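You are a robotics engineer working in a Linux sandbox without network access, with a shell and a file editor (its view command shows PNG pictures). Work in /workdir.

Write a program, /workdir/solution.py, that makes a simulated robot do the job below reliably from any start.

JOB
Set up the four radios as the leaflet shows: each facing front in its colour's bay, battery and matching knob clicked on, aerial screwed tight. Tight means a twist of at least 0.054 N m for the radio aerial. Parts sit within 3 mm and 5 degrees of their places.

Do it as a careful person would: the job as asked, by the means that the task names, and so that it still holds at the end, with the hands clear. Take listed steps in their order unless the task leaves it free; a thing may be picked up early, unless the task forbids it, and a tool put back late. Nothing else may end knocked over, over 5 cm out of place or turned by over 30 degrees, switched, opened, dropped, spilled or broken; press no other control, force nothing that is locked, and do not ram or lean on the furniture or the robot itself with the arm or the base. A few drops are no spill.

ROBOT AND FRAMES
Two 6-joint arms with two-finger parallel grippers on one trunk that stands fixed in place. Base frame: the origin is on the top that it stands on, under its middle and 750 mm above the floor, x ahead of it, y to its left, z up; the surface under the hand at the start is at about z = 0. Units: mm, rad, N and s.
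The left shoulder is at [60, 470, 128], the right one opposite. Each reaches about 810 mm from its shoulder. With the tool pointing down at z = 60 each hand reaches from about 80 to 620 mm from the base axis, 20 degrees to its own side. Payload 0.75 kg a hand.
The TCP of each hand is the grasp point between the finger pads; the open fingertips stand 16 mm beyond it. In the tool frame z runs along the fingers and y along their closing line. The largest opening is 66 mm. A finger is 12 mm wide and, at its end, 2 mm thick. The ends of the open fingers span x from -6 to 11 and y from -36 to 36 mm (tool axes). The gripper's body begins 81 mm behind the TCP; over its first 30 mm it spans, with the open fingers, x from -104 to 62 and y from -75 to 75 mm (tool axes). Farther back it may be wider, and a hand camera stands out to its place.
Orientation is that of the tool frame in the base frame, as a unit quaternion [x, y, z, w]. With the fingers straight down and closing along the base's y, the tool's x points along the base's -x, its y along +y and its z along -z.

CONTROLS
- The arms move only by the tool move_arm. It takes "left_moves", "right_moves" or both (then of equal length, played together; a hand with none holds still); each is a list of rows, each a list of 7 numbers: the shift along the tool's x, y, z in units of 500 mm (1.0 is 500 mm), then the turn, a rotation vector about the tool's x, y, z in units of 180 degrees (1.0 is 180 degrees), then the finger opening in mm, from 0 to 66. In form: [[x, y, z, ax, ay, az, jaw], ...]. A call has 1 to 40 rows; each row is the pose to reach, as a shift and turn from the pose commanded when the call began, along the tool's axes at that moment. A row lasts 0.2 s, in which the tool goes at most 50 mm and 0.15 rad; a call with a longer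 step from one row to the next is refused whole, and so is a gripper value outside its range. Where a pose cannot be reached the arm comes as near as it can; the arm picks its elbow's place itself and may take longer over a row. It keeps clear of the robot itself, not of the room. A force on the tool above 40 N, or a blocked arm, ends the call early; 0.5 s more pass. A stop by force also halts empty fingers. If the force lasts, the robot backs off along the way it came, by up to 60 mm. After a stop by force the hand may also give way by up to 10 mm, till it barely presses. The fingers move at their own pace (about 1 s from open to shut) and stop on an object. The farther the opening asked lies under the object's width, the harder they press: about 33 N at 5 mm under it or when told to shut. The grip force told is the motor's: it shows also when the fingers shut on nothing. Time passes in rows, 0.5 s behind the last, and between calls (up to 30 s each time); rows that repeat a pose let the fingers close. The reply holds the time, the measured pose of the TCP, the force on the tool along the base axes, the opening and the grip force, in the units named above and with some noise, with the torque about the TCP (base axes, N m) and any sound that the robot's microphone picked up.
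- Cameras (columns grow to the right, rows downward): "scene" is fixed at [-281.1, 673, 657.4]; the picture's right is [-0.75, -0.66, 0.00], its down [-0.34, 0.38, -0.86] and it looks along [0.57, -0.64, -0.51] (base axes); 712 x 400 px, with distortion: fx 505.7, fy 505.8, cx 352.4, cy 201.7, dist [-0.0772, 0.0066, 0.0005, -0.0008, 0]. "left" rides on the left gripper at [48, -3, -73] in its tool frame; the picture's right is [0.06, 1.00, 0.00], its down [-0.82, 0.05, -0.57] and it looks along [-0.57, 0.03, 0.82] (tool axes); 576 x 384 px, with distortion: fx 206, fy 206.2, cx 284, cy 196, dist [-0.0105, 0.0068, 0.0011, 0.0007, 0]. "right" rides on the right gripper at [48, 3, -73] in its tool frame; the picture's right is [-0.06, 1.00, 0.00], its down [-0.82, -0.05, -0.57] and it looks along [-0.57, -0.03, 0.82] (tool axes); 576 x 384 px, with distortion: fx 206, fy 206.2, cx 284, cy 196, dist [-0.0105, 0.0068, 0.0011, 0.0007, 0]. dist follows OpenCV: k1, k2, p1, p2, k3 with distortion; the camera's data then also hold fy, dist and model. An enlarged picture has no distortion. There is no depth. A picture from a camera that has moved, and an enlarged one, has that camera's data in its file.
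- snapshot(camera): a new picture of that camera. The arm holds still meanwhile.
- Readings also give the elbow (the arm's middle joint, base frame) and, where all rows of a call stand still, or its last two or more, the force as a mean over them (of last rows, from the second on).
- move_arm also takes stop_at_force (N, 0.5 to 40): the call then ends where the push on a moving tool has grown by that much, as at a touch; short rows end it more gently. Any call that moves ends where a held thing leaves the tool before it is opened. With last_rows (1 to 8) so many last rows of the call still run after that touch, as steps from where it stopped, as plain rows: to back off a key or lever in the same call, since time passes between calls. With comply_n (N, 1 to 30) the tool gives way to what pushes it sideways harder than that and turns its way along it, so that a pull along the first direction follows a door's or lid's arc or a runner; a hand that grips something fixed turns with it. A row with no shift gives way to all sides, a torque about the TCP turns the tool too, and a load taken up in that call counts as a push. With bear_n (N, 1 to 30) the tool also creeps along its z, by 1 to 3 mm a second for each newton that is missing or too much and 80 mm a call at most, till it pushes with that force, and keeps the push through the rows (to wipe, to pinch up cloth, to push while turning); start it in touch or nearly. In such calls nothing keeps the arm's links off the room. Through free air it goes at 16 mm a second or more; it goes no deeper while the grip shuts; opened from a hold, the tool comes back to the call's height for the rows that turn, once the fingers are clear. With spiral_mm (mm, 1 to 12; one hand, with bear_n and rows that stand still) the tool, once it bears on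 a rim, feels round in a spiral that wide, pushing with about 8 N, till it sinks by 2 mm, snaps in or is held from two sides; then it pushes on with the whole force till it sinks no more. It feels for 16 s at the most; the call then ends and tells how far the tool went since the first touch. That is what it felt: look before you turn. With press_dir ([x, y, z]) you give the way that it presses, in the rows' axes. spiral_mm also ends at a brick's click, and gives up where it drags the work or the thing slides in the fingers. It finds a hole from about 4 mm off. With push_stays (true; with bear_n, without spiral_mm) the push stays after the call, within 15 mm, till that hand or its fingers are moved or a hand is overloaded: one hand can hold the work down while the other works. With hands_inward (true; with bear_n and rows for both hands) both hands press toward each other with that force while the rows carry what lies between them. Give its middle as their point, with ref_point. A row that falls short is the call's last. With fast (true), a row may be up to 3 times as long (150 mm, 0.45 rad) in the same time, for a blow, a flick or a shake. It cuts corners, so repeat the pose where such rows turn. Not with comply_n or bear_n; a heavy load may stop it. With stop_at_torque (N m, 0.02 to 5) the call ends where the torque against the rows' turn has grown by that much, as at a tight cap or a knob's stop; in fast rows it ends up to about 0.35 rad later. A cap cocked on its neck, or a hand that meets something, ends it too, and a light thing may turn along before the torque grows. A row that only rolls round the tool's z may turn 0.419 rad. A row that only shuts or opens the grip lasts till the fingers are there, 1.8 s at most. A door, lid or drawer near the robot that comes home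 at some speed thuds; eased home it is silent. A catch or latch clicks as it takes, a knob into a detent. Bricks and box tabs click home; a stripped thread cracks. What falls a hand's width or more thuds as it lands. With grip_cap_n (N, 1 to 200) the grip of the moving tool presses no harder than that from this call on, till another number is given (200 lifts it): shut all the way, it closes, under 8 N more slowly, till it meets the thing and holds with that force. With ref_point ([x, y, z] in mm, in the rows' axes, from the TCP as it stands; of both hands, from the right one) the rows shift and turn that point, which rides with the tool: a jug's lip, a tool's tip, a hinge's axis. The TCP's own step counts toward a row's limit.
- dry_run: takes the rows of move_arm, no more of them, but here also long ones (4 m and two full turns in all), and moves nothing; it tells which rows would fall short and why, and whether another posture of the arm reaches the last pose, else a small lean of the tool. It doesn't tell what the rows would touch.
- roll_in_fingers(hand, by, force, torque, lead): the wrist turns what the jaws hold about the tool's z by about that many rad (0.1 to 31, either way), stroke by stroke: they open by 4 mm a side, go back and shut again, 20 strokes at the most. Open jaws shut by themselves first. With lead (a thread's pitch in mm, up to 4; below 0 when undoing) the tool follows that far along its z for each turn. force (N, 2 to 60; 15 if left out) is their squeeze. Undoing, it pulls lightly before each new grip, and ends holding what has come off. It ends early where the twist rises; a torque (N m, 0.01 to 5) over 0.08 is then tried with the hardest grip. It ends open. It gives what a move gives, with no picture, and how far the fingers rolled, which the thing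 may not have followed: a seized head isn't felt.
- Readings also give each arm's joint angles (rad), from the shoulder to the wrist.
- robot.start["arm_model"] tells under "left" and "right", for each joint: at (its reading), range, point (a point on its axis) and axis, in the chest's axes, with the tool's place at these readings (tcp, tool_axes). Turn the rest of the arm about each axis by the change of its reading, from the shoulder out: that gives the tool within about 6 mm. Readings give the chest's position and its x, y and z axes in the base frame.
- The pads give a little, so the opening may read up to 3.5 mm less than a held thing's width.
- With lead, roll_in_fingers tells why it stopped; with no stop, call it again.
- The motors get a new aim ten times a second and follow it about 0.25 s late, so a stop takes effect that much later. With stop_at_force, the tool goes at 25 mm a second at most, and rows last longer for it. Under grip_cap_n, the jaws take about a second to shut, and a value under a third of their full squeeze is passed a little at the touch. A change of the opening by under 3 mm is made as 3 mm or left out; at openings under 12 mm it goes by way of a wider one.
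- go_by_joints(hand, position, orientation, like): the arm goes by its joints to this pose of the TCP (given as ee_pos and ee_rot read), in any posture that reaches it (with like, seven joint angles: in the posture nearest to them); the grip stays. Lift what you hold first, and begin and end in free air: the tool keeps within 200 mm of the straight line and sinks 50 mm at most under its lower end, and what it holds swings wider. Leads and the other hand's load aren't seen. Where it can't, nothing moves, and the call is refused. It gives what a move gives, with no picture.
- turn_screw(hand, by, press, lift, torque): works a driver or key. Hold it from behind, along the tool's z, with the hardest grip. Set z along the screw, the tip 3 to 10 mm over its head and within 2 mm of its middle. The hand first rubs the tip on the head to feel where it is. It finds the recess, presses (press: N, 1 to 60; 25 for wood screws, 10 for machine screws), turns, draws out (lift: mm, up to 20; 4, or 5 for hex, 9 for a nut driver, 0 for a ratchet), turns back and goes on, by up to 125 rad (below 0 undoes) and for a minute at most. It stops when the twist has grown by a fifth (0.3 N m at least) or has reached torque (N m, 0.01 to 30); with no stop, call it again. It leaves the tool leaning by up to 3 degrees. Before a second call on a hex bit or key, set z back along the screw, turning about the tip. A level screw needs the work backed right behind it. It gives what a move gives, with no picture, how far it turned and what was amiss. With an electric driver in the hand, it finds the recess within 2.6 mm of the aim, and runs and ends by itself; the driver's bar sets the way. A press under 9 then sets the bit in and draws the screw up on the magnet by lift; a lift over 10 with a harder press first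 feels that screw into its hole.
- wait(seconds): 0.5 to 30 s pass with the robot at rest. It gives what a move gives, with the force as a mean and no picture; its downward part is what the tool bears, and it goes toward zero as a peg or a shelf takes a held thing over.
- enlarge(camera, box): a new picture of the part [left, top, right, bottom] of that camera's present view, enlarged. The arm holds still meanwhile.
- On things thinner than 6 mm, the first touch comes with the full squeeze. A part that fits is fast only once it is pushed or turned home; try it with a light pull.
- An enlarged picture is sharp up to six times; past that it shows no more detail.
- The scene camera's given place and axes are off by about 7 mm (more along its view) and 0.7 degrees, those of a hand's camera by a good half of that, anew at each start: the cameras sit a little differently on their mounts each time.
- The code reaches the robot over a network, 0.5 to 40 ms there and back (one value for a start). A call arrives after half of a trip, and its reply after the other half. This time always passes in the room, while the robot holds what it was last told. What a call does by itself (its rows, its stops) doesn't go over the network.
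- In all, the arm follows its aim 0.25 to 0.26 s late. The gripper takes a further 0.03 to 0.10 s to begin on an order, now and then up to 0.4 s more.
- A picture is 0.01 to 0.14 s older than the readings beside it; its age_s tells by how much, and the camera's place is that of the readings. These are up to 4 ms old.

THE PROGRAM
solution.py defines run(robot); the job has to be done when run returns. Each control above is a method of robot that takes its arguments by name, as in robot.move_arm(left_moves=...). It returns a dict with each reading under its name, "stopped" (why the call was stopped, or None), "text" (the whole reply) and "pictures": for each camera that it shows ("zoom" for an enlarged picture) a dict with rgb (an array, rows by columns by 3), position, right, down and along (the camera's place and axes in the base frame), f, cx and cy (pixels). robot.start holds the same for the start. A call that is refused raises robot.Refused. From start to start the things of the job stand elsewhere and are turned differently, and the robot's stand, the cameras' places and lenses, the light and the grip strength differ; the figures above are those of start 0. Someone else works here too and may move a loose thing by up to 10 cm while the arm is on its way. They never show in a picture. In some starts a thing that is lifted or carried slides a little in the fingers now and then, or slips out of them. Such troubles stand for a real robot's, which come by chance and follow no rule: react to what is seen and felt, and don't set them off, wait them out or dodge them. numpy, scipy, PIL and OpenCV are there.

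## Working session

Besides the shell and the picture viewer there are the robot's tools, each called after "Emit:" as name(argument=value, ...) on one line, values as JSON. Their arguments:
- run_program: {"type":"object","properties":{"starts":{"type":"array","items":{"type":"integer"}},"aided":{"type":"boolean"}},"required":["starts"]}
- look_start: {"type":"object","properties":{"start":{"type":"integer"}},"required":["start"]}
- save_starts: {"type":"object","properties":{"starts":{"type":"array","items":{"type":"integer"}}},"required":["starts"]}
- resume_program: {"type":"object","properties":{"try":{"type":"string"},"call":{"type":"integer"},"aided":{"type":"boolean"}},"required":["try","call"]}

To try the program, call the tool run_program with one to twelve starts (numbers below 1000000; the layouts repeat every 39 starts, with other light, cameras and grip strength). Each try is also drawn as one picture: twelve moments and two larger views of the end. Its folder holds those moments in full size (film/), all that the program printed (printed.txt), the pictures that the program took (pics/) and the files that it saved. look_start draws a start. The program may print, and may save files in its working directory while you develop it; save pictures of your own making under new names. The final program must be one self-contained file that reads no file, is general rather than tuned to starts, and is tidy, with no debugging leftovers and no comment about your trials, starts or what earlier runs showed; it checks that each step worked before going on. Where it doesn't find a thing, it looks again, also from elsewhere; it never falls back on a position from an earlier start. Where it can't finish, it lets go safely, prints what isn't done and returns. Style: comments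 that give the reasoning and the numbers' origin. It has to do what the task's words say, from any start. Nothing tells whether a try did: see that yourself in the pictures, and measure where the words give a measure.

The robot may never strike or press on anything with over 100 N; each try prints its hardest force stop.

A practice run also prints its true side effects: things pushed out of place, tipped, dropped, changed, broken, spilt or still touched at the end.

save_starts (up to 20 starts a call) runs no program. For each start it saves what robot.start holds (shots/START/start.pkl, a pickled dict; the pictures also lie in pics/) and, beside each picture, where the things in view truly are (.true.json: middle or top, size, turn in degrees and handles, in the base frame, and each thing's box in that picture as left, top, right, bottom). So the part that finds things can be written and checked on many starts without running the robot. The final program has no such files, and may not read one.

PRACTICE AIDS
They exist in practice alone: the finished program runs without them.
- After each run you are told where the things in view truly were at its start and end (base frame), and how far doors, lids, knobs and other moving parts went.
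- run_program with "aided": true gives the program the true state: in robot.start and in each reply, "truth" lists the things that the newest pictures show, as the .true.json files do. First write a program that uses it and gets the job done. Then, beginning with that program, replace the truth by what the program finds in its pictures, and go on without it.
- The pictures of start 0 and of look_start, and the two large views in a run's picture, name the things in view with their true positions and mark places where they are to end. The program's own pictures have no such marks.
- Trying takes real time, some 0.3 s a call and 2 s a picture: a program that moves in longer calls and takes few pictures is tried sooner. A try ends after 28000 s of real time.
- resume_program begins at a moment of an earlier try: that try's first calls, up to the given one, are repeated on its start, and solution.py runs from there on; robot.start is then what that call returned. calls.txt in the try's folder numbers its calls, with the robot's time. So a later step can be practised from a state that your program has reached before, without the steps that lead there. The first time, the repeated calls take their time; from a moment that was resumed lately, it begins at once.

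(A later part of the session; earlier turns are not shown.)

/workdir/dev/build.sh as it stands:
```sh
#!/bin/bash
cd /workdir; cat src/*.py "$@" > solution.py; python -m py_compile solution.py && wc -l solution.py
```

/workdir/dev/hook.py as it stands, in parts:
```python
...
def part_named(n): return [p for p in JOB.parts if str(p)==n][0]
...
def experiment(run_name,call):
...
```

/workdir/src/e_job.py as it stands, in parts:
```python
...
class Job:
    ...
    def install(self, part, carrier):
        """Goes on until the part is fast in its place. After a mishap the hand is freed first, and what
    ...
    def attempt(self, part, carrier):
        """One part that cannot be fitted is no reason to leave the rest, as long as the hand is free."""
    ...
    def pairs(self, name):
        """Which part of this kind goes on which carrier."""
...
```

```bash
cd /workdir; sed -n 1,340p src/e_job.py
```

```text
# ---------------------------------------------------------------- the job

class Fit:
    """How a kind of part is held and where it belongs on the part that carries it."""

    def __init__(self, centre, off_axis, closing, width, opening, seat, entry, sunk):
        self.centre = np.array(centre, float)   # where the TCP goes, in the part's frame
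        self.off_axis = off_axis                # that point's place along the tool's x
        self.closing = closing                  # tool yaws that put the pads on its faces; None if round
        self.width, self.opening = width, opening
        self.seat = seat
        self.entry = entry                      # height over the seat at which it first meets its carrier
        self.sunk = sunk                        # and below which it stands by itself and may be let go

    def grasp(self, yaw):
        return hand_down(self.centre, yaw) @ shift(x=-self.off_axis)

    def fills(self, opening):
        """Is this what shut fingers read on the part? The pads give by up to 3.5 mm."""
        return self.width - 5 < opening < self.width + 2


FITS = {
    # By the tower's front and back, clear of the button on its side.
    'radio': Fit((0, TOWER_Y, 88), PAD_X, (0, math.pi), 21.5, 36, None, CHARGER_TOP - BAY_FLOOR, 3),
    # By its narrow sides, which stay free when it is home.
    'battery': Fit((0, 0, 88), PAD_X, (math.pi / 2, -math.pi / 2), 52, 63, shift(0, 12.0, 6.0), 36, 20),
    # The fingertips end 3.5 mm over its foot.
    'knob': Fit((0, 0, 19.5), PAD_X, None, 16.5, 28, shift(*SHAFT, TOWER_TOP), SHAFT_TOP - TOWER_TOP, 4.5),
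    # Near the wrist's axis, for rolling, and with the fingertips higher than the knob beside it.
    'aerial': Fit((0, 0, 36), 1.0, None, 14, 26, shift(*STUD, TOWER_TOP), STUD_TOP - TOWER_TOP, 6.0),
}
# Where a part that does not stand may be taken, best first, and its width there: a flat one across x or across y.
GRIPS = {
    'radio': ([((0, TOWER_Y, 88), 48), ((0, 0, 28), 56)], [((0, TOWER_Y, 88), 21.5)]),
    'battery': ([((0, 0, 78), 52), ((0, 0, 48), 52)], [((0, 0, 78), 17), ((0, 0, 48), 17)]),
    'knob': [((0, 0, 11), 16.5)],
    'aerial': [((0, 0, 22), 14)],
}
SNAP_FITS = ('battery', 'knob')
TIGHTEN = 0.08          # N m: well over the 0.054 asked for, and under the 0.14 at which the fingers slip
THREAD = 6 * math.pi    # the aerial seats after three turns
SLACK = 12.0            # beyond STRETCH, a lean of up to 3 degrees still reaches
LEANS = 7 * DEG         # a part that is tilted farther is not taken from straight above

# The hand behind its fingers, in the tool frame: the rail, the camera, the block opposite it, the wrist.
HAND = np.array([(x, y, z) for x in (-24, 0, 24) for y in np.linspace(-75, 75, 11) for z in (-81, -111)]
                + [(x, y, z) for x, z in ((36, -76), (50, -65), (63, -79)) for y in (-12, 12)]
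                + [(x, y, z) for x, z in ((-58, -108), (-80, -106), (-104, -105), (-108, -130)) for y in (-24, 0, 24)]
                + [(x, y, z) for x in (-35, 35) for y in (-35, 35) for z in (-150, -190, -230)], float)


def finger_points(opening):
    corners = finger_corners(opening)
    finger = np.concatenate([corners[:4] + f * (corners[4:] - corners[:4]) for f in np.linspace(0, 1, 9)])
    return np.r_[finger, finger * (1, -1, 1)]


def is_among(arm, T, known, within):
    """Has this arm's tool about the attitude of T (within so many rad) in a list of arms and poses?"""
    return any(arm is other and np.abs(T - U)[:3, :3].max() < within for other, U in known)


class Hold:
    """A way to take a part that does not stand: grasp is the tool's pose in the part's frame."""

    def __init__(self, arm, grasp, width, opening, gap=0.0, merit=0.0):
        self.arm, self.grasp, self.width, self.opening = arm, grasp, width, opening
        self.gap, self.merit = gap, merit


class Job:
    def __init__(self, robot):
        self.robot = robot
        self.arms = [Arm(robot, 'right'), Arm(robot, 'left')]
        self.charger = Part('charger', CHARGER)
        self.parts = []         # everything whose place is known
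        self.fixtures = [Part('feet', FEET, T=np.eye(4)), Part('mast', MAST, T=pose(turn(-19 * DEG * Y), 100 * Z)),
                         Part('leaflet', LEAFLET, T=pose(turn(30 * DEG * Y), TABLE[1, 0] * X))]
        self.active = None      # the one arm that may be away from its resting place

    # ---- looking

    def snapshot(self, arm):
        return View(arm, self.robot.snapshot(camera=arm.side)['pictures'][arm.side])

    def enlarge(self, arm, box):
        return View(arm, self.robot.enlarge(camera=arm.side, box=[int(v) for v in box])['pictures']['zoom'])

    def zoom(self, arm, points, margin):
        """An enlarged picture that takes in these points and margin mm around them."""
        lens = self.robot.start['pictures'][arm.side]
        size = np.array(lens['rgb'].shape[1::-1])
        seen = apply(inverse(arm.tool @ arm.eye()), points)
        depth = np.maximum(seen[:, 2:], 20)
        pixels = (lens['cx'], lens['cy']) + lens['f'] * seen[:, :2] / depth
        low, high = (pixels - lens['f'] * margin / depth).min(0), (pixels + lens['f'] * margin / depth).max(0)
        half = size / 2 * np.clip(np.max((high - low) / size), 1 / 6, 1)
        middle = np.clip((low + high) / 2, half, size - half)
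        return self.enlarge(arm, np.r_[middle - half, middle + half])

    def view_pose(self, arm, target, distance, yaw, pitch=0.0, roll=0.0):
        """Tool pose that puts target into the band of the picture above the fingers."""
        R = hand_down(target, yaw)[:3, :3] @ turn((roll, pitch, 0))
        sight = turn(-6 * DEG * Y) @ Z
        return pose(R, target - R @ (arm.mount[:3, 3] + distance * sight))

    def look_from(self, arm, T):
        self.travel(arm, T)
        return self.snapshot(arm)

    def check_standing(self, arm, part):
        """Measures a part from where the hand is now. False if it is not about where it was."""
        view = self.zoom(arm, apply(part.T, part.shape.edges[:, :3]), 12)
        yaws = (0,) if part.shape.is_round else (0, -5, 5, -10, 10)
        score, T = max((scan([view], part, part.T @ upright(0, 0, 0, yaw * DEG), lattice(12, 1), self.parts)
                        for yaw in yaws), key=lambda hit: hit[0])
        sighting = Sighting(view, part, T, spread(3, 1.2, 0.3, 4), self.parts)
        # Of a fitted part, which cannot have gone far, a strip may be all that shows. Grey on the grey
        # table scores 0.58 at best.
        if sighting.support < 0.6 or (score < (0.35 if part.tint == 'grey' else 0.45) and part.home is None):
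            return False
        part.T = sighting.T
        return True

    def check_charger(self, arm, x):
        """Measures the charger around the place x on its long axis."""
        view = self.snapshot(arm)
        sighting = Sighting(view, self.charger, self.charger.T, spread(3, 1.2, 0.3, 1), self.parts, (4, 3, 2, 1, 1))
        if sighting.support < 0.55:
            return False
        view = self.zoom(arm, apply(sighting.T, [(x + dx, y, CHARGER_TOP) for dx in (-60, 60) for y in (-50, 50)]), 5)
        close = Sighting(view, self.charger, sighting.T, spread(1, 0.7, 0.2, 0.3), self.parts, (1.5, 1, 0.7, 0.7))
        self.charger.T = close.T if close.support > 0.55 else sighting.T
        return True

    def check_held(self, arm, least=0.4):
        """Measures how the part sits in the fingers. It can only have slid or swung between the pads."""
        part = arm.held
        if arm.width < 5:
            raise self.dropped(arm)
        # One picture tells a knob's distance only to 2 mm, so its height is mostly kept.
        doubt = spread(2, 0.3, 0.7, 3) if part.name == 'knob' else spread(2, 2, 3, 3)
        swings = (0,) if part.name == 'knob' else (0, -7, 7, -14, 14)
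        moves = [pose(turn(swing * DEG * Y), (0, 0, slide)) for swing in swings for slide in range(-6, 28, 3)]
        for _ in range(3):
            view = self.zoom(arm, apply(arm.tool @ part.in_hand, part.shape.edges[:, :3]), 6)
            best = kept = Sighting(view, part, view.tool @ part.in_hand, doubt, self.parts)

            def merit(sighting):
                """A pose far from the last has to fit much better, and must not show less of the part:
                with half of it hidden, many fit a little."""
                far = np.linalg.norm(sighting.T[:3, 3] - kept.T[:3, 3]) > 4
                return sighting.support * min(1, sighting.count / (0.7 * kept.count + 1)) - (0.25 if far else 0.05)

            if kept.support < (0.9 if part.name == 'aerial' else 0.75):
                other = max((Sighting(view, part, view.tool @ move @ part.in_hand, doubt, self.parts)
                             for move in moves + [shift(x=-2.5), shift(x=2.5)]), key=merit)
                best = other if merit(other) > kept.support else kept
            part.in_hand = inverse(view.tool) @ best.T
            if best is kept:
                break
        if best.support < least:
            raise Lost(part, 'to be made out in the fingers')

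    def dropped(self, arm):
        part = arm.held
        self.hand_off(arm)
        return Lost(part, 'in the fingers any more')

    # ---- survey

    def survey_charger(self, arm):
        """Finds the charger and calibrates the arm on it. Gives the sightings."""
        sightings = []

        def sight(view):
            guess = charger_from_labels(view)
            if guess is None and len(sightings) >= 3:
                guess = self.charger.T
            if guess is not None:
                sighting = Sighting(view, self.charger, guess, spread(10, 10, 4, 4), reaches=(5, 4, 3, 2, 1, 1))
                if sighting.support > 0.6:
                    sightings.append(sighting)
                    if self.charger.T is None:
                        self.charger.T = upright(*sighting.T[:2, 3], 0, yaw_of(sighting.T))
                        self.parts.append(self.charger)
                    calibrate(arm, sightings, [self.charger] if arm is self.arms[0] else [])

        for x, y, yaw in ((255, 150, 180), (170, 150, 180), (340, 150, 180), (250, 60, 90), (250, 60, -90)):
            view = self.look_from(arm, self.view_pose(arm, (x, arm.sign * y, CHARGER_TOP), 340, yaw * DEG))
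            if arm.mount_misfit is None:
                fingers = []
                for opening in (24, 66):
                    arm.grip(opening)
                    fingers.append(self.enlarge(arm, (200, 100, 380, 220)))
                calibrate_mount(arm, fingers)
                view.update()
            sight(view)
            if sightings:
                break
        else:
            raise Trouble('the charger was not found')
        # Views along it, from both sides, across it and leaning, so that every joint takes several angles.
        for along, distance, yaw, pitch, roll in ((40, 250, 0, 0, 0), (20, 270, 0, -18, 0), (20, 260, 0, 12, -15),
                                                  (80, 240, 90, 0, 0), (60, 240, 180, 0, 0), (30, 270, 180, 10, 15)):
            middle, axis = apply(self.charger.T, (0, -8, CHARGER_TOP)), self.charger.T[:3, 0]
            target = middle + along * axis * np.sign(axis @ (arm.chain.shoulder - middle))
            yaw = yaw_of(self.charger.T) + (90 + yaw) * DEG
            sight(self.look_from(arm, self.view_pose(arm, target, distance, yaw, pitch * DEG, roll * DEG)))
        if len(sightings) < 4:
            raise Trouble(f'the {arm.side} arm could not be calibrated')
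        return sightings

    @staticmethod
    def room(points, things):
        """The least gap between the points and those of the things that are not in a hand."""
        return min((thing.shape.distance(apply(inverse(thing.T), points)).min()
                    for thing in things if thing.in_hand is None), default=math.inf)

    def is_free(self, part, T, gap=4):
        """Could the part be at T without being inside another?"""
        axis = apply(T, np.outer(np.linspace(4, part.shape.height, 6), Z))
        return self.room(axis, [other for other in self.parts if other is not part and other.name != 'board']) > gap

    def level_at(self, points):
        """The height of the table, a board or the charger under each point."""
        points = np.atleast_2d(points)
        levels = np.zeros(len(points))
        for part in self.parts:
            if part.name in ('board', 'charger'):
                under = part.shape.distance(apply(inverse(part.T), np.c_[points[:, :2], levels * 0 + 4])) < 0
                levels[under] = part.shape.height
        return levels

    def on_board(self, views, part, board):
        """Free places on a board where the part may stand in these views, with their scores, best first."""
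        spots = likely_spots(views, part, ground_grid(board.T[:2, 3], 135, BOARD_TOP), 8)
        spots = [spot for spot in spots if self.is_free(part, shift(*spot))][:5 if part.shape.is_round else 3]
        return [hit for hit in search(views, part, spots, self.parts) if self.is_free(part, hit[1])]

    def in_holders(self, views, T):
        """The aerials and batteries that a board at T would hold, each with its best places."""
        found = []
        for x, (name, shape, offset) in itertools.product(RING_X, HOLDERS):
            part = Part(name, shape, T=T @ shift(x + offset[0], RING_Y + offset[1], BOARD_TOP))
            part.buried = HOLDER_HEIGHT
            if self.is_free(part, part.T):
                found.append((part, search(views, part, [part.T[:3, 3]], self.parts, [yaw_of(part.T) / DEG])))
        return found

    def survey_board(self, arm, sightings):
        """Finds the board on this arm's side and the parts on it, and calibrates the arm on them as well."""
        views, found, board = [], [], Part('board', BOARD)

        def add(part, hits):
            # A knob is so small that a corner of the radio of its colour scores up to 0.6 too.
            if hits and hits[0][0] > (0.72 if part.name == 'knob' else 0.45):
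                part.T = hits[0][1]
                found.append(part)
                self.parts.append(part)

        for stations in (((215, 310, 180), (340, 310, 180), (290, 240, 90), (290, 380, 90)),
                         ((180, 220, 150), (380, 220, 210), (180, 400, 210), (380, 400, 150))):
            views += [self.look_from(arm, self.view_pose(arm, (x, arm.sign * y, 40), 310, arm.sign * yaw * DEG))
                      for x, y, yaw in stations]
            if board.T is None:
                T = board_outline(views, (280, arm.sign * 310))
                if T is None:
                    continue
                board.T = max((T, T @ upright(0, 0, 0, math.pi)),
                              key=lambda T: sum(hits[0][0] for _, hits in self.in_holders(views, T)))
                self.parts.append(board)
                self.fixtures.append(Part('holders', SOCKETS, T=board.T))
            for part, hits in self.in_holders(views, board.T):
                add(part, hits)
            for part in self.missing():
                if part.colour:
                    add(part, self.on_board(views, part, board))
            for reaches in ((4, 3, 2, 1.5), (2, 1.5, 1)):
                more = [Sighting(view, part, part.T, spread(3, 2, 0.7, 3), self.parts, reaches)
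                        for view in views for part in found]
                movable = found + ([self.charger] if arm is self.arms[0] else [])
                calibrate(arm, sightings + [s for s in more if s.support > 0.6], movable)
            if len(found) >= 8:
                break

    def missing(self):
        """Those of the sixteen parts whose place is not known."""
        parts = []
        for name, shape in (('radio', RADIO), ('battery', BATTERY), ('knob', KNOB), ('aerial', AERIAL)):
            known = [part.colour for part in self.parts if part.name == name]
            if shape.tint is None:
                parts += [Part(name, shape, colour) for colour in COLOURS if colour not in known]
            else:
                parts += [Part(name, shape) for _ in COLOURS[len(known):]]
        return parts

    # ---- looking again

    def stations(self, target, distance, pitch):
        """Sends the nearer hand to look at target from four sides, as far as there is room for it."""
        arm = self.arms[int(target[1] > 0)]
        arm.jaw = 66.0 if arm.held is None else arm.jaw
        for bearing in (180, 90, 0, -90):
            poses = (self.view_pose(arm, target, distance, (bearing + aside) * DEG, (pitch - more) * DEG)
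                     for more in (0, 15) for aside in (0, 25, -25))
            for T in poses:
                if arm.reaches(T) and self.clearance(T, 66) > 20 and self.is_allowed(arm, T, 66):
                    self.travel(arm, T)
                    yield arm
                    break

    def likely_poses(self, views, part, middle):
        """Poses within 150 mm of middle in which the part may rest, at different places, best first."""
        step = 3 if part.name == 'knob' else 5
        maps, hits = [EdgeMap(view, part, self.parts, 0.6 * step) for view in views], []
        for tile in lattice(120, 60) + (*middle, 0):
            if np.any(np.abs(tile[:2] - np.clip(tile[:2], *TABLE)) > 10):
                continue
            if np.max(tint_map(views, part.tint, ground_grid(tile, 36, self.level_at(tile)[0]), [12 * Z])) < 0.3:
                continue
            slides = lattice(30, step)
            slides[:, 2] = self.level_at(tile + slides)
            slides = np.r_[slides, slides + HOLDER_HEIGHT * Z]
            for ring in attitudes(part):
                hits.append(max((sweep(maps, part, shift(*tile) @ T, slides) for T in ring), key=lambda hit: hit[0]))
        poses = []
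        for score, T in sorted(hits, key=lambda hit: -hit[0]):
            if score > 0.35 and all(np.linalg.norm(apply(T - other, part.shape.middle)) > 25 for other in poses):
                poses.append(T)
        return poses

    def find_charger(self):
        for x, y in ((255, 60), (255, -60)):
            for arm in self.stations(np.array([x, y, CHARGER_TOP]), 340, 0):
                view = self.snapshot(arm)
                guess = charger_from_labels(view)
                if guess is not None:
```

```bash
cd /workdir; sed -n 340,680p src/e_job.py
```

```text
                if guess is not None:
                    self.charger.T = upright(*guess[:2, 3], 0, yaw_of(guess))
                    self.settle(self.charger)
                    if self.check_charger(arm, 0):
                        return self.settle(self.charger)
        raise Trouble('the charger was not found again')

    def find(self, part):
        """Looks for a part that was moved or dropped: around its last place, then all over the table."""
        last = np.clip(part.middle[:2], *TABLE) if part.T is not None else np.array([280, 0])
        places = sorted(itertools.product((90, 300), (-350, -117, 117, 350)), key=lambda p: np.linalg.norm(p - last))

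        def possible(T):
            return apply(T, np.concatenate(part.shape.hulls))[:, 2].min() > -5 and self.is_free(part, T, -3)

        for x, y in [last] + places:
            views = [self.snapshot(arm) for arm in self.stations(np.array([max(x, 90), y, 30]), 310, 0)]
            poses = [T for T in self.likely_poses(views, part, (x, y)) if self.is_free(part, T, -6)] if views else []
            for T in poses[:3]:
                middle = apply(T, part.shape.middle)
                close = [self.zoom(arm, [middle], 30 + part.shape.height / 3) for arm in self.stations(middle, 240, -15)]
                if close:
                    merit, T = identify(close, part, middle, self.level_at(middle)[0], self.parts, possible)
                    if merit > 0.63:    # the part itself gets 0.7 or more, other things less than 0.6
                        return self.take_as(part, T)
        raise Trouble(f'the {part} was not found')

    def take_as(self, part, T):
        """Notes where a part was found. One that stands is on a level surface, or in a holder."""
        if part.T is not None and np.linalg.norm(apply(T - part.T, part.shape.middle)) > 20:
            part.tried.clear()
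        part.T, part.buried = T, 0.0
        if tilt_of(T) < LEANS:
            level = self.level_at(T[:3, 3])[0]
            part.T = upright(*T[:2, 3], level if T[2, 3] < level + 7 else T[2, 3], yaw_of(T))
            if self.room(apply(part.T, [5 * Z]), self.fixtures) < -3:
                part.buried = HOLDER_HEIGHT

    # ---- moving about

    def raised(self, arm, T):
        """The tool pose T, or so much higher that the fingers and what they hold pass over everything."""
        tops = [apply(part.T, np.concatenate(part.shape.hulls))[:, 2].max() for part in self.parts if part.in_hand is None]
        safe = max(tops + [BOARD_TOP + RADIO.height]) + 22      # the tool may sag by 10 mm on the way
        points = [FINGERTIP * Z] if arm.held is None else apply(arm.held.in_hand, np.concatenate(arm.held.shape.hulls))
        return shift(z=max(0.0, safe - apply(T, points)[:, 2].min())) @ T

    @staticmethod
    def from_body(arm, point):
        """The level way to a point from the mast or the arm's own foot, whichever is nearer."""
        return min((point * (1, 1, 0), (point - arm.chain.shoulder) * (1, 1, 0)), key=np.linalg.norm)

    def is_allowed(self, arm, T, opening):
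        """The robot stops a hand that nears its body; within 230 mm of that it is asked beforehand."""
        if min(np.linalg.norm(self.from_body(arm, apply(T, -back * Z))) for back in (0, WRIST)) > 230:
            return True
        self.use(arm)
        return arm.may_go(T, opening)

    def move(self, arm, T, pace=35.0):
        for attempt in range(3):
            if attempt:
                # The robot has kept the hand off its body, and from there only lets it move away.
                away = unit(self.from_body(arm, apply(arm.tool, -90 * Z)))
                arm.move(shift(*15 * attempt * away + 8 * Z) @ arm.tool, 10)
            if arm.move(T, pace):
                return
            if arm.held is not None and 'left the tool' in arm.reply['text']:
                raise self.dropped(arm)
            if arm.reply['stopped']:
                break
            if np.linalg.norm(arm.miss(arm.leaned(T))[:3]) < 12:
                return
        raise Trouble(f'the {arm.side} arm was stopped on its way')

    def rise(self, arm):
        above = self.raised(arm, arm.tool)
        if above[2, 3] - arm.tool[2, 3] > 10:
            self.move(arm, above, 20)

    def rest(self, arm):
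        self.rise(arm)
        self.move(arm, hand_down((280, arm.sign * 430, 290), math.pi))

    def use(self, arm):
        """Sends the other arm out of this one's way."""
        if self.active not in (None, arm):
            self.rest(self.active)
        self.active = arm

    def travel(self, arm, T):
        """Up, across over everything, and down to T."""
        self.use(arm)
        self.rise(arm)
        above = self.raised(arm, T)
        if arm.held is not None and above[2, 3] - arm.tool[2, 3] > 35:
            self.move(arm, shift(z=above[2, 3] - arm.tool[2, 3]) @ arm.tool, 20)    # room to swing it upright
        self.move(arm, above)
        if above[2, 3] - T[2, 3] > 1:
            self.move(arm, T, 20)

    def clearance(self, T, opening, part=None, level=0.0):
        """The least gap between the hand at T, or on its way down there, and the things around. The
        fingers may come near to the part and to the surface, at that level, on which it rests."""
        things = [thing for thing in self.parts + self.fixtures if thing is not part]
        fingers, hand = (np.concatenate([apply(T, points) + z * Z for z in (0, 25, 50)])
                         for points in (finger_points(opening), HAND))
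        return min(self.room(fingers, [thing for thing in things if thing.shape.height > level + 3]),
                   self.room(hand, things), hand[:, 2].min())

    def approach(self, arm, part, T, opening):
        """Travels to T, from where the part is measured. As far as there is room, the fingers are wide
        open, out of the picture; else they have the given opening, or stay higher."""
        for lift, jaw in itertools.product(range(0, 121, 15), (66, opening)):
            if self.clearance(shift(z=lift) @ T, jaw, part) > 8:
                break
        arm.jaw = float(jaw)
        self.travel(arm, shift(z=lift) @ T)

    def grasps(self, part, T, goal=None, slack=0.0):
        """The ways to hold the part at T and, without letting go, at goal: (merit, arm, tool pose in the
        part's frame). Room for the fingers counts most, then a bent arm and an unwound wrist."""
        fit, ways = FITS[part.name], []
        for arm, yaw in itertools.product(self.arms, fit.closing or np.arange(0, 360, 15) * DEG):
            grasp = fit.grasp(yaw)
            tools = [T @ grasp] + ([] if goal is None else [shift(z=5) @ goal @ grasp])
            far = max(arm.stretch(tool) for tool in tools)
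            # A round part may arrive at any yaw.
            rolls = [abs(arm.roll_at(tool)) for tool in tools[:1 if part.shape.is_round else 2]]
            if far > STRETCH + slack or max(rolls) > ROLL_LIMIT or is_among(arm, tools[0], part.tried, 0.3):
                continue
            gap = self.clearance(tools[0], fit.opening, part, T[2, 3])
            if gap > 2:
                # A battery's pocket shows only to a camera behind the radio.
                merit = min(gap, 12) - 0.5 * rolls[0] - far / 100 + 2 * (part.name == 'battery' and yaw > 0)
                ways.append((merit, arm, grasp))
        ways.sort(key=lambda way: -way[0])
        while T is part.T and ways and not self.is_allowed(ways[0][1], T @ ways[0][2], fit.opening):
            ways.pop(0)
        return ways

    # ---- taking and putting

    def seat_of(self, part, carrier):
        if part.name == 'radio':
            return carrier.T @ shift(BAY_X[COLOURS.index(part.colour)], BAY_Y, BAY_FLOOR)
        return carrier.T @ FITS[part.name].seat

    def pick(self, arm, part, grasp):
        """Takes the part a little way up. False if it slid in the fingers and was set back."""
        fit = FITS[part.name]
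        over = part.shape.height - (fit.centre[2] - FINGERTIP)      # lifts the fingertips to its top
        part.tried.append((arm, part.T @ grasp))
        self.approach(arm, part, shift(z=over + 22) @ part.T @ grasp, fit.opening)
        if not self.check_standing(arm, part):
            raise Lost(part)
        arm.grip(fit.opening)
        place = self.levelled(part.T)
        T = place @ grasp
        self.move(arm, shift(z=over + 8) @ T, 10)
        arm.nudge(arm.leaned(shift(z=over + 4) @ T))
        self.move(arm, shift(z=9) @ T, 10)
        arm.glide(T)
        arm.grip(0)
        if not fit.fills(arm.width):
            arm.grip(fit.opening)
            raise Lost(part)
        buried = part.buried
        depth = apply(inverse(arm.tool), part.T[:3, 3])[2]
        self.take_up(arm, part, grasp)
        # It is set back if little of it is left between the pads; into a holder only if it has not left that.
        if arm.tip()[2] > depth + (11 if buried else 6):
            self.set_down(arm, place, yaw_of(arm.tool))
            part.buried = buried
            return False
        return True

    @staticmethod
    def levelled(T):
        return upright(*T[:3, 3], yaw_of(T))

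    def take_up(self, arm, part, grasp):
        """Lifts what the fingers have gripped, high enough to clear a holder, and makes sure that it is the
        part. The pads centre that between them and square it up, but leave it free along their faces."""
        start = arm.tool
        off = to_twist(inverse(start) @ part.T @ grasp) * (1, 0, 1, 0, 1, 0)
        arm.held, part.in_hand, part.buried = part, from_twist(off) @ inverse(grasp), 0.0
        self.move(arm, shift(z=HOLDER_HEIGHT + 9) @ start, 6)
        try:
            self.check_held(arm)
        except Lost:
            if arm.held is not None:
                arm.land(start)
                self.hand_off(arm)
            raise
        part.tried.clear()

    @staticmethod
    def hand_off(arm):
        """From now on the held part counts as standing where it is."""
        part = arm.held
        part.T, part.in_hand, arm.held = arm.tool @ part.in_hand, None, None

    def withdraw(self, arm, top):
        arm.ease()
        arm.grip(min(66, max(arm.width + 14, 22)))
        self.move(arm, shift(z=top + 22 - apply(arm.tool, arm.tip())[2]) @ arm.tool, 10)
        arm.grip(66)

    def holding_at(self, arm, T, yaw=None):
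        """The tool pose that puts the held part at T. A round part is turned to give the tool that yaw."""
        tool = T @ inverse(arm.held.in_hand)
        if yaw is not None:
            tool = T @ upright(0, 0, 0, yaw - yaw_of(tool)) @ inverse(arm.held.in_hand)
        return tool

    def set_down(self, arm, T, yaw=None):
        part = arm.held
        arm.land(self.holding_at(arm, T, yaw))
        self.hand_off(arm)
        self.withdraw(arm, part.T[2, 3] + part.shape.height)
        part.T = shift(*(part.middle - apply(T, part.shape.middle))[:2]) @ T

    def put_aside(self, arm, T):
        part, yaw = arm.held, None
        if part.shape.is_round:
            yaw = yaw_of(T @ next(grasp for _, other, grasp in self.grasps(part, T, slack=SLACK) if other is arm))
        self.travel(arm, shift(z=22) @ self.holding_at(arm, T, yaw))
        self.check_held(arm)
        self.set_down(arm, T, yaw)

    # ---- parts that have fallen

    def holds(self, part, T, steep=False):
        """The ways to take a part that lies or leans at T, best first: across its level width, the
        fingers tilted along it. If steep, those from which it can be stood up, else laid down flat."""
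        if part.shape.is_round:
            level = unit(np.cross(Z, T[2, :3])) if abs(T[2, 2]) < 0.95 else None
            acrosses = [level, -level] if level is not None else [turn(Z * a * DEG) @ X for a in range(0, 360, 45)]
            places = GRIPS[part.name]
        else:
            axis = int(abs(T[2, 1]) < abs(T[2, 0]))
            acrosses, places = [np.eye(3)[axis], -np.eye(3)[axis]], GRIPS[part.name][axis]
        loose, found = [other for other in self.parts if other.tint and other is not part], []
        for across, tilt in itertools.product(acrosses, np.arange(-50, 51, 10) * DEG):
            along = turn(across * tilt) @ unit(T[2, :3] @ across * across - T[2, :3])
            if (-along[2] if steep else math.hypot(*along[:2])) < math.cos(51 * DEG):
                continue
            for (rank, (point, width)), depth in itertools.product(enumerate(places), (3, 7, 12)):
                grasp = pose(np.column_stack([np.cross(across, along), across, along]), point)
                grasp = grasp @ shift(-PAD_X, 0, depth - FINGERTIP)
                arms = [arm for arm in self.arms if arm.reaches(T @ grasp)]
                shut, ground = apply(T @ grasp, finger_points(width)), self.level_at(apply(T, point))[0]
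                if not arms or (depth > 3 and shut[:, 2].min() < ground + 1):
                    continue
                # The fingers must not shut on a neighbour, nor the hand come down on the part itself.
                if self.room(shut, loose) < 3 or part.shape.distance(apply(grasp, HAND)).min() < 10:
                    continue
                for opening in (width + 7, min(width + 14, 66)):
                    gap = self.clearance(T @ grasp, opening, part, ground)
                    # With the camera on the upper side, the part is seen better.
                    merit = min(gap, 10) + 0.25 * (depth + opening - width) + (T @ grasp)[2, 0] - 2 * rank
                    found += [Hold(arm, grasp, width, opening, gap, merit) for arm in arms]
        return sorted(found, key=lambda hold: -hold.merit)

    def usable(self, part, T, gap, steep=False):
        """Those holds of different attitudes that leave that gap, are allowed and were not tried before."""
        known = list(part.tried)
        for hold in self.holds(part, T, steep):
            if hold.gap > gap and not is_among(hold.arm, T @ hold.grasp, known, 0.1):
                known.append((hold.arm, T @ hold.grasp))
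                if self.is_allowed(hold.arm, T @ hold.grasp, hold.opening):
                    yield hold

    def placing(self, part, hold, attitude):
        """Free places at which that hold can put the part down in that attitude."""
        for (x, y), yaw in itertools.product(self.free_spots(part, hold.arm)[:30], range(0, 360, 30)):
            T = upright(x, y, 0, yaw * DEG) @ attitude
            if (hold.arm.reaches(T @ hold.grasp) and self.clearance(T @ hold.grasp, hold.opening, part) > 12
                    and self.room(apply(T, np.concatenate(part.shape.hulls)), self.others(part)) > 12
                    and self.is_allowed(hold.arm, T @ hold.grasp, hold.opening)):
                yield T

    def plan_turn(self, part):
        """A hold and a goal for a fallen part. The hand can tilt by 40 degrees one way and 50 the other,
        just enough to stand it up; where it lies too cramped for that, it is first laid in the open."""
        for hold in itertools.islice(self.usable(part, part.T, 5, steep=True), 8):
            for T in self.placing(part, hold, np.eye(4)):
                return hold, T
        for hold in itertools.islice(self.usable(part, part.T, -3), 8):
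            for side in (90, -90):
                flat = part.shape.resting(turn(hold.grasp[:3, 1] * side * DEG))
                elsewhere = (T for T in self.placing(part, hold, flat)
                             if np.linalg.norm(apply(T, part.shape.middle) - part.middle) > 30)
                for T in itertools.islice(elsewhere, 24):
                    if any(self.usable(part, T, 9, steep=True)):
                        return hold, T
        raise Trouble(f'the {part} lies where it cannot be taken')

    def turn_up(self, part):
        """Stands a fallen part up, or lays it where that can be done."""
        hold, goal = self.plan_turn(part)
        arm = hold.arm
        part.tried.append((arm, part.T @ hold.grasp))
        self.approach(arm, part, shift(z=45) @ part.T @ hold.grasp @ shift(z=-15), hold.opening)
        view = self.zoom(arm, apply(part.T, part.shape.edges[:, :3]), 15)
        _, T = sweep([EdgeMap(view, part, self.parts, 1.0)], part, part.T, lattice(13.5, 1.5))
        sighting = Sighting(view, part, T, spread(1.5, 1.5, 2, 2), self.parts, (3, 2, 1.2, 0.8, 0.5))
        if sighting.support < 0.5:
            raise Lost(part)
        part.T = sighting.T
        T = part.T @ hold.grasp
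        arm.grip(hold.opening)
        self.move(arm, shift(z=50) @ T, 10)
        if part.shape.is_round and apply(T, finger_points(0))[:, 2].min() < self.level_at(part.middle)[0] + 4:
            arm.land(T)     # the fingertips have to be on the ground to get below its middle
        else:
            arm.glide(T, touch=6)
        if arm.miss(T)[2] > -10:    # else a finger has come down on something
            arm.grip(0)
        if not hold.width - 6 < arm.width < hold.width + 3:
            self.withdraw(arm, part.middle[2] + 30)
            raise Lost(part)
        self.take_up(arm, part, hold.grasp)
        self.travel(arm, shift(z=22) @ self.holding_at(arm, goal))
        self.check_held(arm)
        self.move(arm, shift(z=14) @ self.holding_at(arm, goal), 8)
        self.set_down(arm, goal)

    # ---- fitting

    def check_carrier(self, arm, part, carrier):
        """Measures the place where the part belongs."""
        if carrier is self.charger or not self.check_standing(arm, carrier):
            # A radio that the held battery hides is taken to be where its bay is.
            if not self.check_charger(arm, BAY_X[COLOURS.index(carrier.colour or part.colour)]):
                raise Lost(self.charger)
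            carrier = self.charger
        self.settle(carrier)

    def settle(self, carrier):
```

```bash
cd /workdir; sed -n 680,1000p src/e_job.py
```

```text
    def settle(self, carrier):
        """What is fitted to a part goes where that part goes."""
        for part in self.parts:
            if part.home is carrier:
                part.T = self.seat_of(part, carrier)
                self.settle(part)

    def front_yaw(self, arm, carrier, tool_pose):
        """A tool yaw with the camera before the radio, as near to square as the wrist allows."""
        yaws = [yaw_of(carrier.T) + angle * DEG for angle in (-90, -110, -70, -130, -50)]
        return next(yaw for yaw in yaws if abs(arm.roll_at(tool_pose(yaw))) < ROLL_LIMIT)

    def insert(self, arm, part, carrier):
        """Sets the held part into or onto its carrier, so far that it stands by itself."""
        fit, yaw = FITS[part.name], None
        if part.shape.is_round:
            yaw = self.front_yaw(arm, carrier, lambda yaw: self.holding_at(arm, self.seat_of(part, carrier), yaw))

        def over(height, back=0.0):
            return shift(z=height) @ self.holding_at(arm, self.seat_of(part, carrier) @ shift(y=back), yaw)

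        def measure():
            self.check_held(arm)
            self.check_carrier(arm, part, carrier)

        def offset():
            x, y, z = apply(inverse(self.seat_of(part, carrier)) @ arm.tool, arm.tip())
            return math.hypot(x, y), z

        if part.name == 'battery':
            # It passes the tower with only 2 mm to spare, so it comes down a little behind its place.
            self.travel(arm, over(TOWER_TOP + 6, 6))
            measure()
            self.move(arm, over(fit.entry + 20, 4), 12)
        else:
            self.travel(arm, over(fit.entry + 20))
        measure()
        entered = False
        for spiral in (2, 2, 3, 3, 4, 4):
            if not entered:
                arm.glide(over(fit.entry + 9))
                measure()
                arm.glide(over(fit.entry - 5), touch=5)
            # The arm meets the hole about every other time; from the rim it has to feel for it.
            if entered or offset()[1] > fit.entry - 2.2:
                arm.press(6, 0.6, spiral_mm=spiral)
            if offset()[1] > fit.sunk - 2.2:
                arm.press(6)
            if part.name in SNAP_FITS and arm.clicked:
                return
            measure()
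            aside, height = offset()
            entered = aside < min(12, 0.6 * fit.width) and height < max(fit.entry - 1.7, fit.sunk)
            if entered and height < fit.sunk:
                return
            if not entered:
                self.move(arm, shift(z=fit.entry + 17 - height) @ arm.tool, 8)
        raise Trouble(f'the {part} did not go into the {carrier}')

    def click_home(self, arm, part):
        """Presses a battery or knob home with the closed fingertips, in which a held one would slide.
        Both snap in at 10 to 14 N."""
        top = apply(part.T, part.shape.height * Z)

        def on_top(yaw):
            return hand_down(top + FINGERTIP * Z, yaw) @ shift(x=-PAD_X)

        T = on_top(self.front_yaw(arm, part.home, on_top))
        arm.grip(0)
        self.travel(arm, shift(z=FITS[part.name].sunk + 12) @ T)
        arm.sounds.clear()
        for force in (22, 26, 30):
            arm.glide(shift(z=-1) @ T, touch=5)
            arm.push(T, force)
            is_gone = arm.miss(T)[2] > 5.5      # the fingertips have met nothing
            self.move(arm, shift(z=15) @ arm.tool, 10)
            if arm.clicked:
                return self.move(arm, shift(z=15) @ arm.tool, 10)
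            if is_gone:
                part.home = None
                raise Lost(part)
        raise Trouble(f'the {part} did not click on the {part.home}')

    def centre_on(self, arm, part):
        """Puts the open fingers squarely around a standing aerial: off the wrist's axis it would be swung
        about and roll out of the narrow pads, and lower down the fingertips would meet the knob."""
        if not self.check_standing(arm, part):
            raise Lost(part)
        goal = shift(z=1) @ self.levelled(part.T) @ FITS['aerial'].grasp(yaw_of(arm.tool) - yaw_of(part.T))
        for _ in range(4):
            miss = arm.miss(goal)
            if math.hypot(*miss[:2]) < 1.0 and abs(miss[2]) < 3.5:
                break
            arm.nudge(arm.leaned(goal))

    def screw(self, arm, part):
        """Stroke by stroke, until the twist stops the wrist and a fresh grip gets no farther."""
        stopped, level = False, arm.tool[2, 3]
        for _ in range(14):
            if FITS['aerial'].fills(arm.width):
                angle = arm.roll(ROLL_LIMIT - arm.q[5], 0.3 if part.turned < THREAD / 2 else 0.15,
                                 stop_at_torque=TIGHTEN)
                part.turned += angle
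                before, stopped = stopped, 'torque' in (arm.reply['stopped'] or '') and FITS['aerial'].fills(arm.width)
                if before and stopped and angle < 0.5:
                    break
            arm.ease()
            arm.grip(22)        # 4 mm a side: the fingertips pass between the aerial and the knob
            if arm.q[5] > ROLL_LIMIT - 1:
                if arm.tool[2, 3] < level - 3.5:
                    self.move(arm, shift(z=level - arm.tool[2, 3]) @ arm.tool)
                arm.roll(-ROLL_LIMIT - arm.q[5])
            self.centre_on(arm, part)
            arm.grip(0)
        else:
            raise Trouble(f'the aerial of the {part.home} does not get tight')
        if part.turned < THREAD - math.pi:
            raise Trouble(f'the aerial of the {part.home} jams in its thread')

    def fit_on(self, arm, part, carrier):
        arm.sounds.clear()
        self.insert(arm, part, carrier)
        if part.name in SNAP_FITS:
            # A battery let go half way would lean and jam. The pads hold to about 20 N.
            yaw = yaw_of(arm.tool) if part.shape.is_round else None
            arm.push(self.holding_at(arm, self.seat_of(part, carrier), yaw), 20)
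        top = apply(arm.tool @ part.in_hand, part.shape.height * Z)[2]
        self.hand_off(arm)
        part.home = carrier
        self.settle(carrier)
        if part.name == 'aerial':
            self.screw(arm, part)
        self.withdraw(arm, top)
        part.is_done = arm.clicked if part.name in SNAP_FITS else self.check_standing(arm, part)
        if part.name == 'aerial' and 'pop' in arm.sounds:       # the fingers have brushed the knob off
            for other in self.parts:
                other.is_done &= not (other.name == 'knob' and other.home is carrier)

    def secure(self, part):
        """Makes a part fast that is on its carrier already, after making sure that it is there."""
        arm = min(self.arms, key=lambda arm: arm.stretch(hand_down(part.middle, 0)) - 60 * (arm is self.active))

        def holding(yaw):
            return self.levelled(part.T) @ FITS[part.name].grasp(yaw - yaw_of(part.T))

        yaw = self.front_yaw(arm, part if part.name == 'radio' else part.home, holding)
        self.approach(arm, part, shift(z=60) @ holding(yaw), 66)
        self.check_carrier(arm, part, part.home)
        # A battery, grey against the table, hardly shows behind the tower: the fingertips feel for it.
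        if part.name != 'battery' and not self.check_standing(arm, part):
            part.home = None
            raise Lost(part)
        if part.name == 'aerial':
            arm.grip(22)
            self.move(arm, shift(z=9) @ holding(yaw), 10)
            self.centre_on(arm, part)
            arm.grip(0)
            self.screw(arm, part)
            self.withdraw(arm, part.T[2, 3] + AERIAL.height)
        elif part.name != 'radio':
            self.click_home(arm, part)
        part.is_done = True

    # ---- planning

    def others(self, part):
        return [thing for thing in self.parts + self.fixtures if thing is not part]

    def free_spots(self, part, arm=None):
        """Places on the table with room around the part, those best for that arm, or for both, first."""
        spots = []
        for x, y in itertools.product(range(100, 401, 15), range(-315, 316, 15)):
            room = self.room([(x, y, 5)], self.others(part)) - (12 if part.shape.is_round else 35)
            far = max(one.stretch(shift(x, y) @ FITS[part.name].grasp(0)) for one in ([arm] if arm else self.arms))
            # One arm is asked about for a tilted hand, which needs more room from the robot's body.
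            cramped = max(0, 210 - np.linalg.norm(self.from_body(arm, np.array([x, y, 0])))) if arm else 0
            if room > 8:
                spots.append((min(room, 60) - 0.3 * max(0, far - (420 if arm else 540)) - 0.7 * cramped, x, y))
        return [(x, y) for _, x, y in sorted(spots, reverse=True)]

    def plan(self, part, seat):
        """Arm, grasp and goal for the part's next move: its seat if one arm can carry it there, else a
        place on the table from which one can."""
        for slack in (0.0, SLACK):
            ways = self.grasps(part, part.T, seat, slack)
            if ways:
                return *ways[0][1:], seat
            for x, y in self.free_spots(part)[:40]:
                best = None
                for yaw in (0,) if part.shape.is_round else range(0, 360, 45):
                    spot = upright(x, y, 0, yaw * DEG)
                    there, on = self.grasps(part, part.T, spot, slack - 5), self.grasps(part, spot, seat, slack - 5)
                    if there and on and on[0][0] > -3 and (best is None or there[0][0] + on[0][0] > best[0]):
                        best = there[0][0] + on[0][0], *there[0][1:], spot
                if best:
                    return best[1:]
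        raise Trouble(f'the {part} is out of reach')

    def effort(self, part, carrier):
        """How far the nearer arm has to stretch to bring the part to that carrier."""
        tools = [T @ FITS[part.name].grasp(0) for T in (part.T, self.seat_of(part, carrier))]
        far = min(max(arm.stretch(tool) for tool in tools) for arm in self.arms)
        return far ** 2 * (1 if far < STRETCH - 2 else 4)

    def advance(self, part, carrier):
        """Makes the next move that the part needs."""
        if part.home is not None:
            return self.secure(part)
        if tilt_of(part.T) > LEANS or not self.grasps(part, part.T, slack=SLACK):
            return self.turn_up(part)
        seat = self.seat_of(part, carrier)
        arm, grasp, goal = self.plan(part, seat)
        if self.pick(arm, part, grasp):
            if goal is seat:
                self.fit_on(arm, part, carrier)
            else:
                self.put_aside(arm, goal)

    def free_hand(self):
        """After a mishap: sets down what the hand still holds, or opens it, and takes it up."""
        arm = self.active
        if arm.held is not None:
            part = arm.held
            self.rise(arm)
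            self.check_held(arm, least=0)
            hold = Hold(arm, inverse(part.in_hand), arm.width, arm.width + 14)
            flats = [part.shape.resting(turn(hold.grasp[:3, 1] * side * DEG)) for side in (90, -90)]
            goal = next((T for attitude in [np.eye(4)] + flats for T in self.placing(part, hold, attitude)), None)
            if goal is None:
                raise Trouble(f'there is no room to put the {part} down')
            self.travel(arm, shift(z=14) @ self.holding_at(arm, goal))
            self.set_down(arm, goal)
        else:
            self.withdraw(arm, arm.tool[2, 3] + 15)

    def install(self, part, carrier):
        """Goes on until the part is fast in its place. After a mishap the hand is freed first, and what
        is lost is looked for."""
        mishaps, lost, busy = [], None, False
        for _ in range(16):
            try:
                if lost is self.charger:
                    self.find_charger()
                    lost = None
                if busy:
                    self.free_hand()
                    busy = False
                if lost is not None and lost.home is None:
                    self.find(lost)
                lost = None
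                self.advance(part, carrier)
                if part.is_done:
                    return
            except (Trouble, self.robot.Refused) as mishap:
                mishaps.append(str(mishap))
                lost, busy = getattr(mishap, 'part', lost), True
                if len(mishaps) > 5 or 'not found' in mishaps[-1]:
                    break
        self.free_hand()
        raise Trouble('; '.join([f'the {part} could not be fitted', *dict.fromkeys(mishaps)]))

    def attempt(self, part, carrier):
        """One part that cannot be fitted is no reason to leave the rest, as long as the hand is free."""
        try:
            self.install(part, carrier)
        except Trouble as trouble:
            print(trouble)
            if self.active.held is not None:
                raise

    def pairs(self, name):
        """Which part of this kind goes on which carrier."""
        parts = [part for part in self.parts if part.name == name]
        radios = [part for part in self.parts if part.name == 'radio' and part.is_done]
        if name == 'radio':
            return [(part, self.charger) for part in parts]
        if name == 'knob':
            return [(part, radio) for part in parts for radio in radios if radio.colour == part.colour]
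        count = min(len(parts), len(radios))
        return min((list(zip(some, order)) for some in itertools.combinations(parts, count)
                    for order in itertools.permutations(radios, count)),
                   key=lambda pairs: sum(self.effort(*pair) for pair in pairs))

    def work(self):
        for arm in self.arms:
            self.rest(arm)
        for arm in self.arms:
            self.survey_board(arm, self.survey_charger(arm))
        for part in self.missing():
            try:
                self.find(part)
                self.parts.append(part)
            except Trouble as trouble:
                print(trouble)
        for name in FITS:
            for part, carrier in self.pairs(name):
                self.attempt(part, carrier)
        for part in self.parts:
            if part.home is not None and not part.is_done:
                self.attempt(part, part.home)

    def run(self):
        try:
            self.work()
        except (Trouble, self.robot.Refused) as trouble:
            print(trouble)
        try:
            if self.active is not None:
                self.rest(self.active)
        except (Trouble, self.robot.Refused) as trouble:
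            print(trouble)
        done = {(part.name, part.colour or part.home.colour) for part in self.parts if part.is_done}
        left = [f'{colour} radio' + ('' if name == 'radio' else f"'s {name}")
                for name in FITS for colour in COLOURS if (name, colour) not in done]
        print('Not done: ' + ', '.join(left) if left else 'All four radios are set up.')


def run(robot):
    Job(robot).run()
```

```bash
cd /workdir; cat dev/x16.py; echo ------; cat dev/x13.py; echo -----; grep -n "install\|MISHAP\|FOUND\|TURN" runs/044_start92/log.txt | head -30
```

```text
@experiment('041_start78',466)
def _(job,arm):
    part=part_named('green knob')
    part.tried=[(job.arms[0],hand_down((0,0,0),y*DEG)) for y in range(0,360,10)]
    job.install(part,part_named('green radio'))
    print(part.is_done)
------
_pick=Job.pick;_DROPPED=set();_RNG=None
def _pk2(s,arm,part,grasp):
    global _RNG
    if _RNG is None: _RNG=np.random.default_rng(int(abs(s.charger.T[0,3])*10))
    r=_pick(s,arm,part,grasp)
    if r and id(part) not in _DROPPED:
        _DROPPED.add(id(part))
        if _RNG.random()<dict(radio=.2,knob=.2,battery=.4,aerial=.4)[part.name]:
            a=_RNG.uniform(0,6.28);tilt=dict(radio=14,knob=25).get(part.name,1)
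            s.move(arm,shift(*_RNG.normal(size=2)*2,_RNG.uniform(0,45))@arm.tool@pose(turn(tilt*DEG*np.array([math.cos(a),math.sin(a),0]))))
            L('DROP',part);arm.grip(66);raise s.dropped(arm)
    return r
Job.pick=_pk2
-----
3:[59] install red radio charger
9:[73]   MISHAP the red radio is not where it was __init__ dropped
11:[98]   FOUND AGAIN red radio [ 334.8 -369.2   66.9] tilt 29 yaw -91 buried 0.0
12:[101]   TURN red radio right merit 10.7 open 62 pick z [-7.7  0.2 -6.4] x up 0.77 goal [  73.4 -148.9   20. ] tilt 90 z [-1.   1.7 -9.8]
17:[125]   MISHAP the red radio cannot be made out in the fingers check_held turn_up
20:[128]   MISHAP the red radio cannot be made out in the fingers check_held free_hand
22:[129]   MISHAP the red radio cannot be made out in the fingers check_held free_hand
24:[130]   MISHAP the red radio cannot be made out in the fingers check_held free_hand
26:[131]   MISHAP the red radio cannot be made out in the fingers check_held free_hand
28:[132]   MISHAP the red radio cannot be made out in the fingers check_held free_hand
```

```bash
cd /workdir; cat > dev/x16.py <<'E'
@experiment('044_start92',98)
def _(job,arm):
    job.install(part_named('red radio'),job.charger)
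    print(part_named('red radio').is_done)
    for name in ('radio','battery'):
        for part,carrier in job.pairs(name):
            if not part.is_done: job.attempt(part,carrier)
    print([(str(p),p.is_done) for p in job.parts if p.name in('radio','battery')])
E
dev/build.sh dev/hook.py dev/x16.py; sed -n 90,105p runs/044_start92/calls.txt | cut -c1-150
```

```text
2228 solution.py
90 191.2 s move_arm
91 195.6 s move_arm
92 197.1 s move_arm
93 197.1 s enlarge
94 198.5 s move_arm
95 207.1 s move_arm
96 207.9 s move_arm
97 209.2 s move_arm
98 209.3 s enlarge
99 227.2 s dry_run
100 227.2 s dry_run
101 227.4 s dry_run
102 232.4 s move_arm
103 232.4 s enlarge
104 233.5 s move_arm
105 234.4 s move_arm
```

Emit:
resume_program(try="044_start92", call=98, aided=true)

```text
start 92: the program ran to its end; ended at 656 s after 412 calls; force stops 0; side effects: none; picture: runs/045_start92/film.png
truly, at the start (base frame, mm): radio charger middle [249.0, -10.0, 17.0], turned 161.0 degrees; red crew radio middle [364.0, -373.0, 63.0], turned -92.0 degrees; yellow crew radio middle [367.0, 372.0, 63.0], turned -90.0 degrees; green crew radio middle [368.0, -253.0, 63.0], turned -92.0 degrees; blue crew radio middle [367.0, 252.0, 63.0], turned -90.0 degrees; radio battery middle [294.0, -371.0, 55.0], turned -92.0 degrees; radio aerial middle [221.0, -341.0, 40.0], turned -92.0 degrees; radio battery middle [297.0, 372.0, 55.0], turned -90.0 degrees; yellow channel knob middle [223.0, 224.0, 18.0], turned -90.0 degrees; radio aerial middle [223.0, 400.0, 40.0], turned -90.0 degrees; radio battery middle [297.0, -251.0, 55.0], turned -92.0 degrees; green channel knob middle [220.0, -397.0, 18.0], turned -92.0 degrees; radio aerial middle [224.0, -221.0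, 40.0], turned -92.0 degrees; radio battery middle [297.0, 252.0, 55.0], turned -90.0 degrees; blue channel knob middle [231.0, -259.0, 18.0], turned -124.0 degrees; radio aerial middle [223.0, 280.0, 40.0], turned -90.0 degrees
truly, at the end (base frame, mm): radio charger middle [249.0, -10.0, 17.0], turned 161.0 degrees; red crew radio middle [355.0, -61.0, 66.0], turned 161.0 degrees; yellow crew radio middle [282.0, -36.0, 66.0], turned 161.0 degrees; green crew radio middle [207.0, -12.0, 66.0], turned 161.0 degrees; blue crew radio middle [133.0, 13.0, 66.0], turned 161.0 degrees; radio battery middle [278.0, -47.0, 64.0], turned 161.0 degrees; radio aerial middle [221.0, -341.0, 40.0], turned -92.0 degrees; radio battery middle [130.0, 2.0, 64.0], turned 161.0 degrees; yellow channel knob middle [223.0, 224.0, 18.0], turned -90.0 degrees; radio aerial middle [223.0, 400.0, 40.0], turned -90.0 degrees; radio battery middle [351.0, -72.0, 64.0], turned 161.0 degrees; green channel knob middle [220.0, -397.0, 18.0], turned -92.0 degrees; radio aerial middle [224.0, -221.0, 40.0], turned -92.0 degrees; radio battery middle [204.0, -22.0, 64.0], turned 162.0 degrees; blue channel knob middle [231.0, -259.0, 18.0], turned -124.0 degrees; crew radio parts board middle [294.0, -311.0, 12.0], turned -92.0 degrees
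True
[('battery', True), ('battery', True), ('red radio', True), ('green radio', True), ('battery', True), ('battery', True), ('yellow radio', True), ('blue radio', True)]
```

```bash
cd /workdir; grep -n "install\|MISHAP\|FOUND\|TURN" runs/045_start92/log.txt | head -30; dev/build.sh dev/hook.py; cp -r src dev/src_046
```

```text
1:[98] install red radio charger
2:[99]   TURN red radio right merit 13.8 open 66 pick z [-3.4  0.1 -9.4] x up 0.34 goal [ 100. -195.    0.] tilt 0 z [ 6.5 -3.7 -6.6]
29:[178] install green radio charger
51:[216] install yellow radio charger
75:[255] install blue radio charger
99:[294] install battery red radio
124:[343] install battery yellow radio
147:[391] install battery blue radio
178:[459] install battery green radio
2220 solution.py
```

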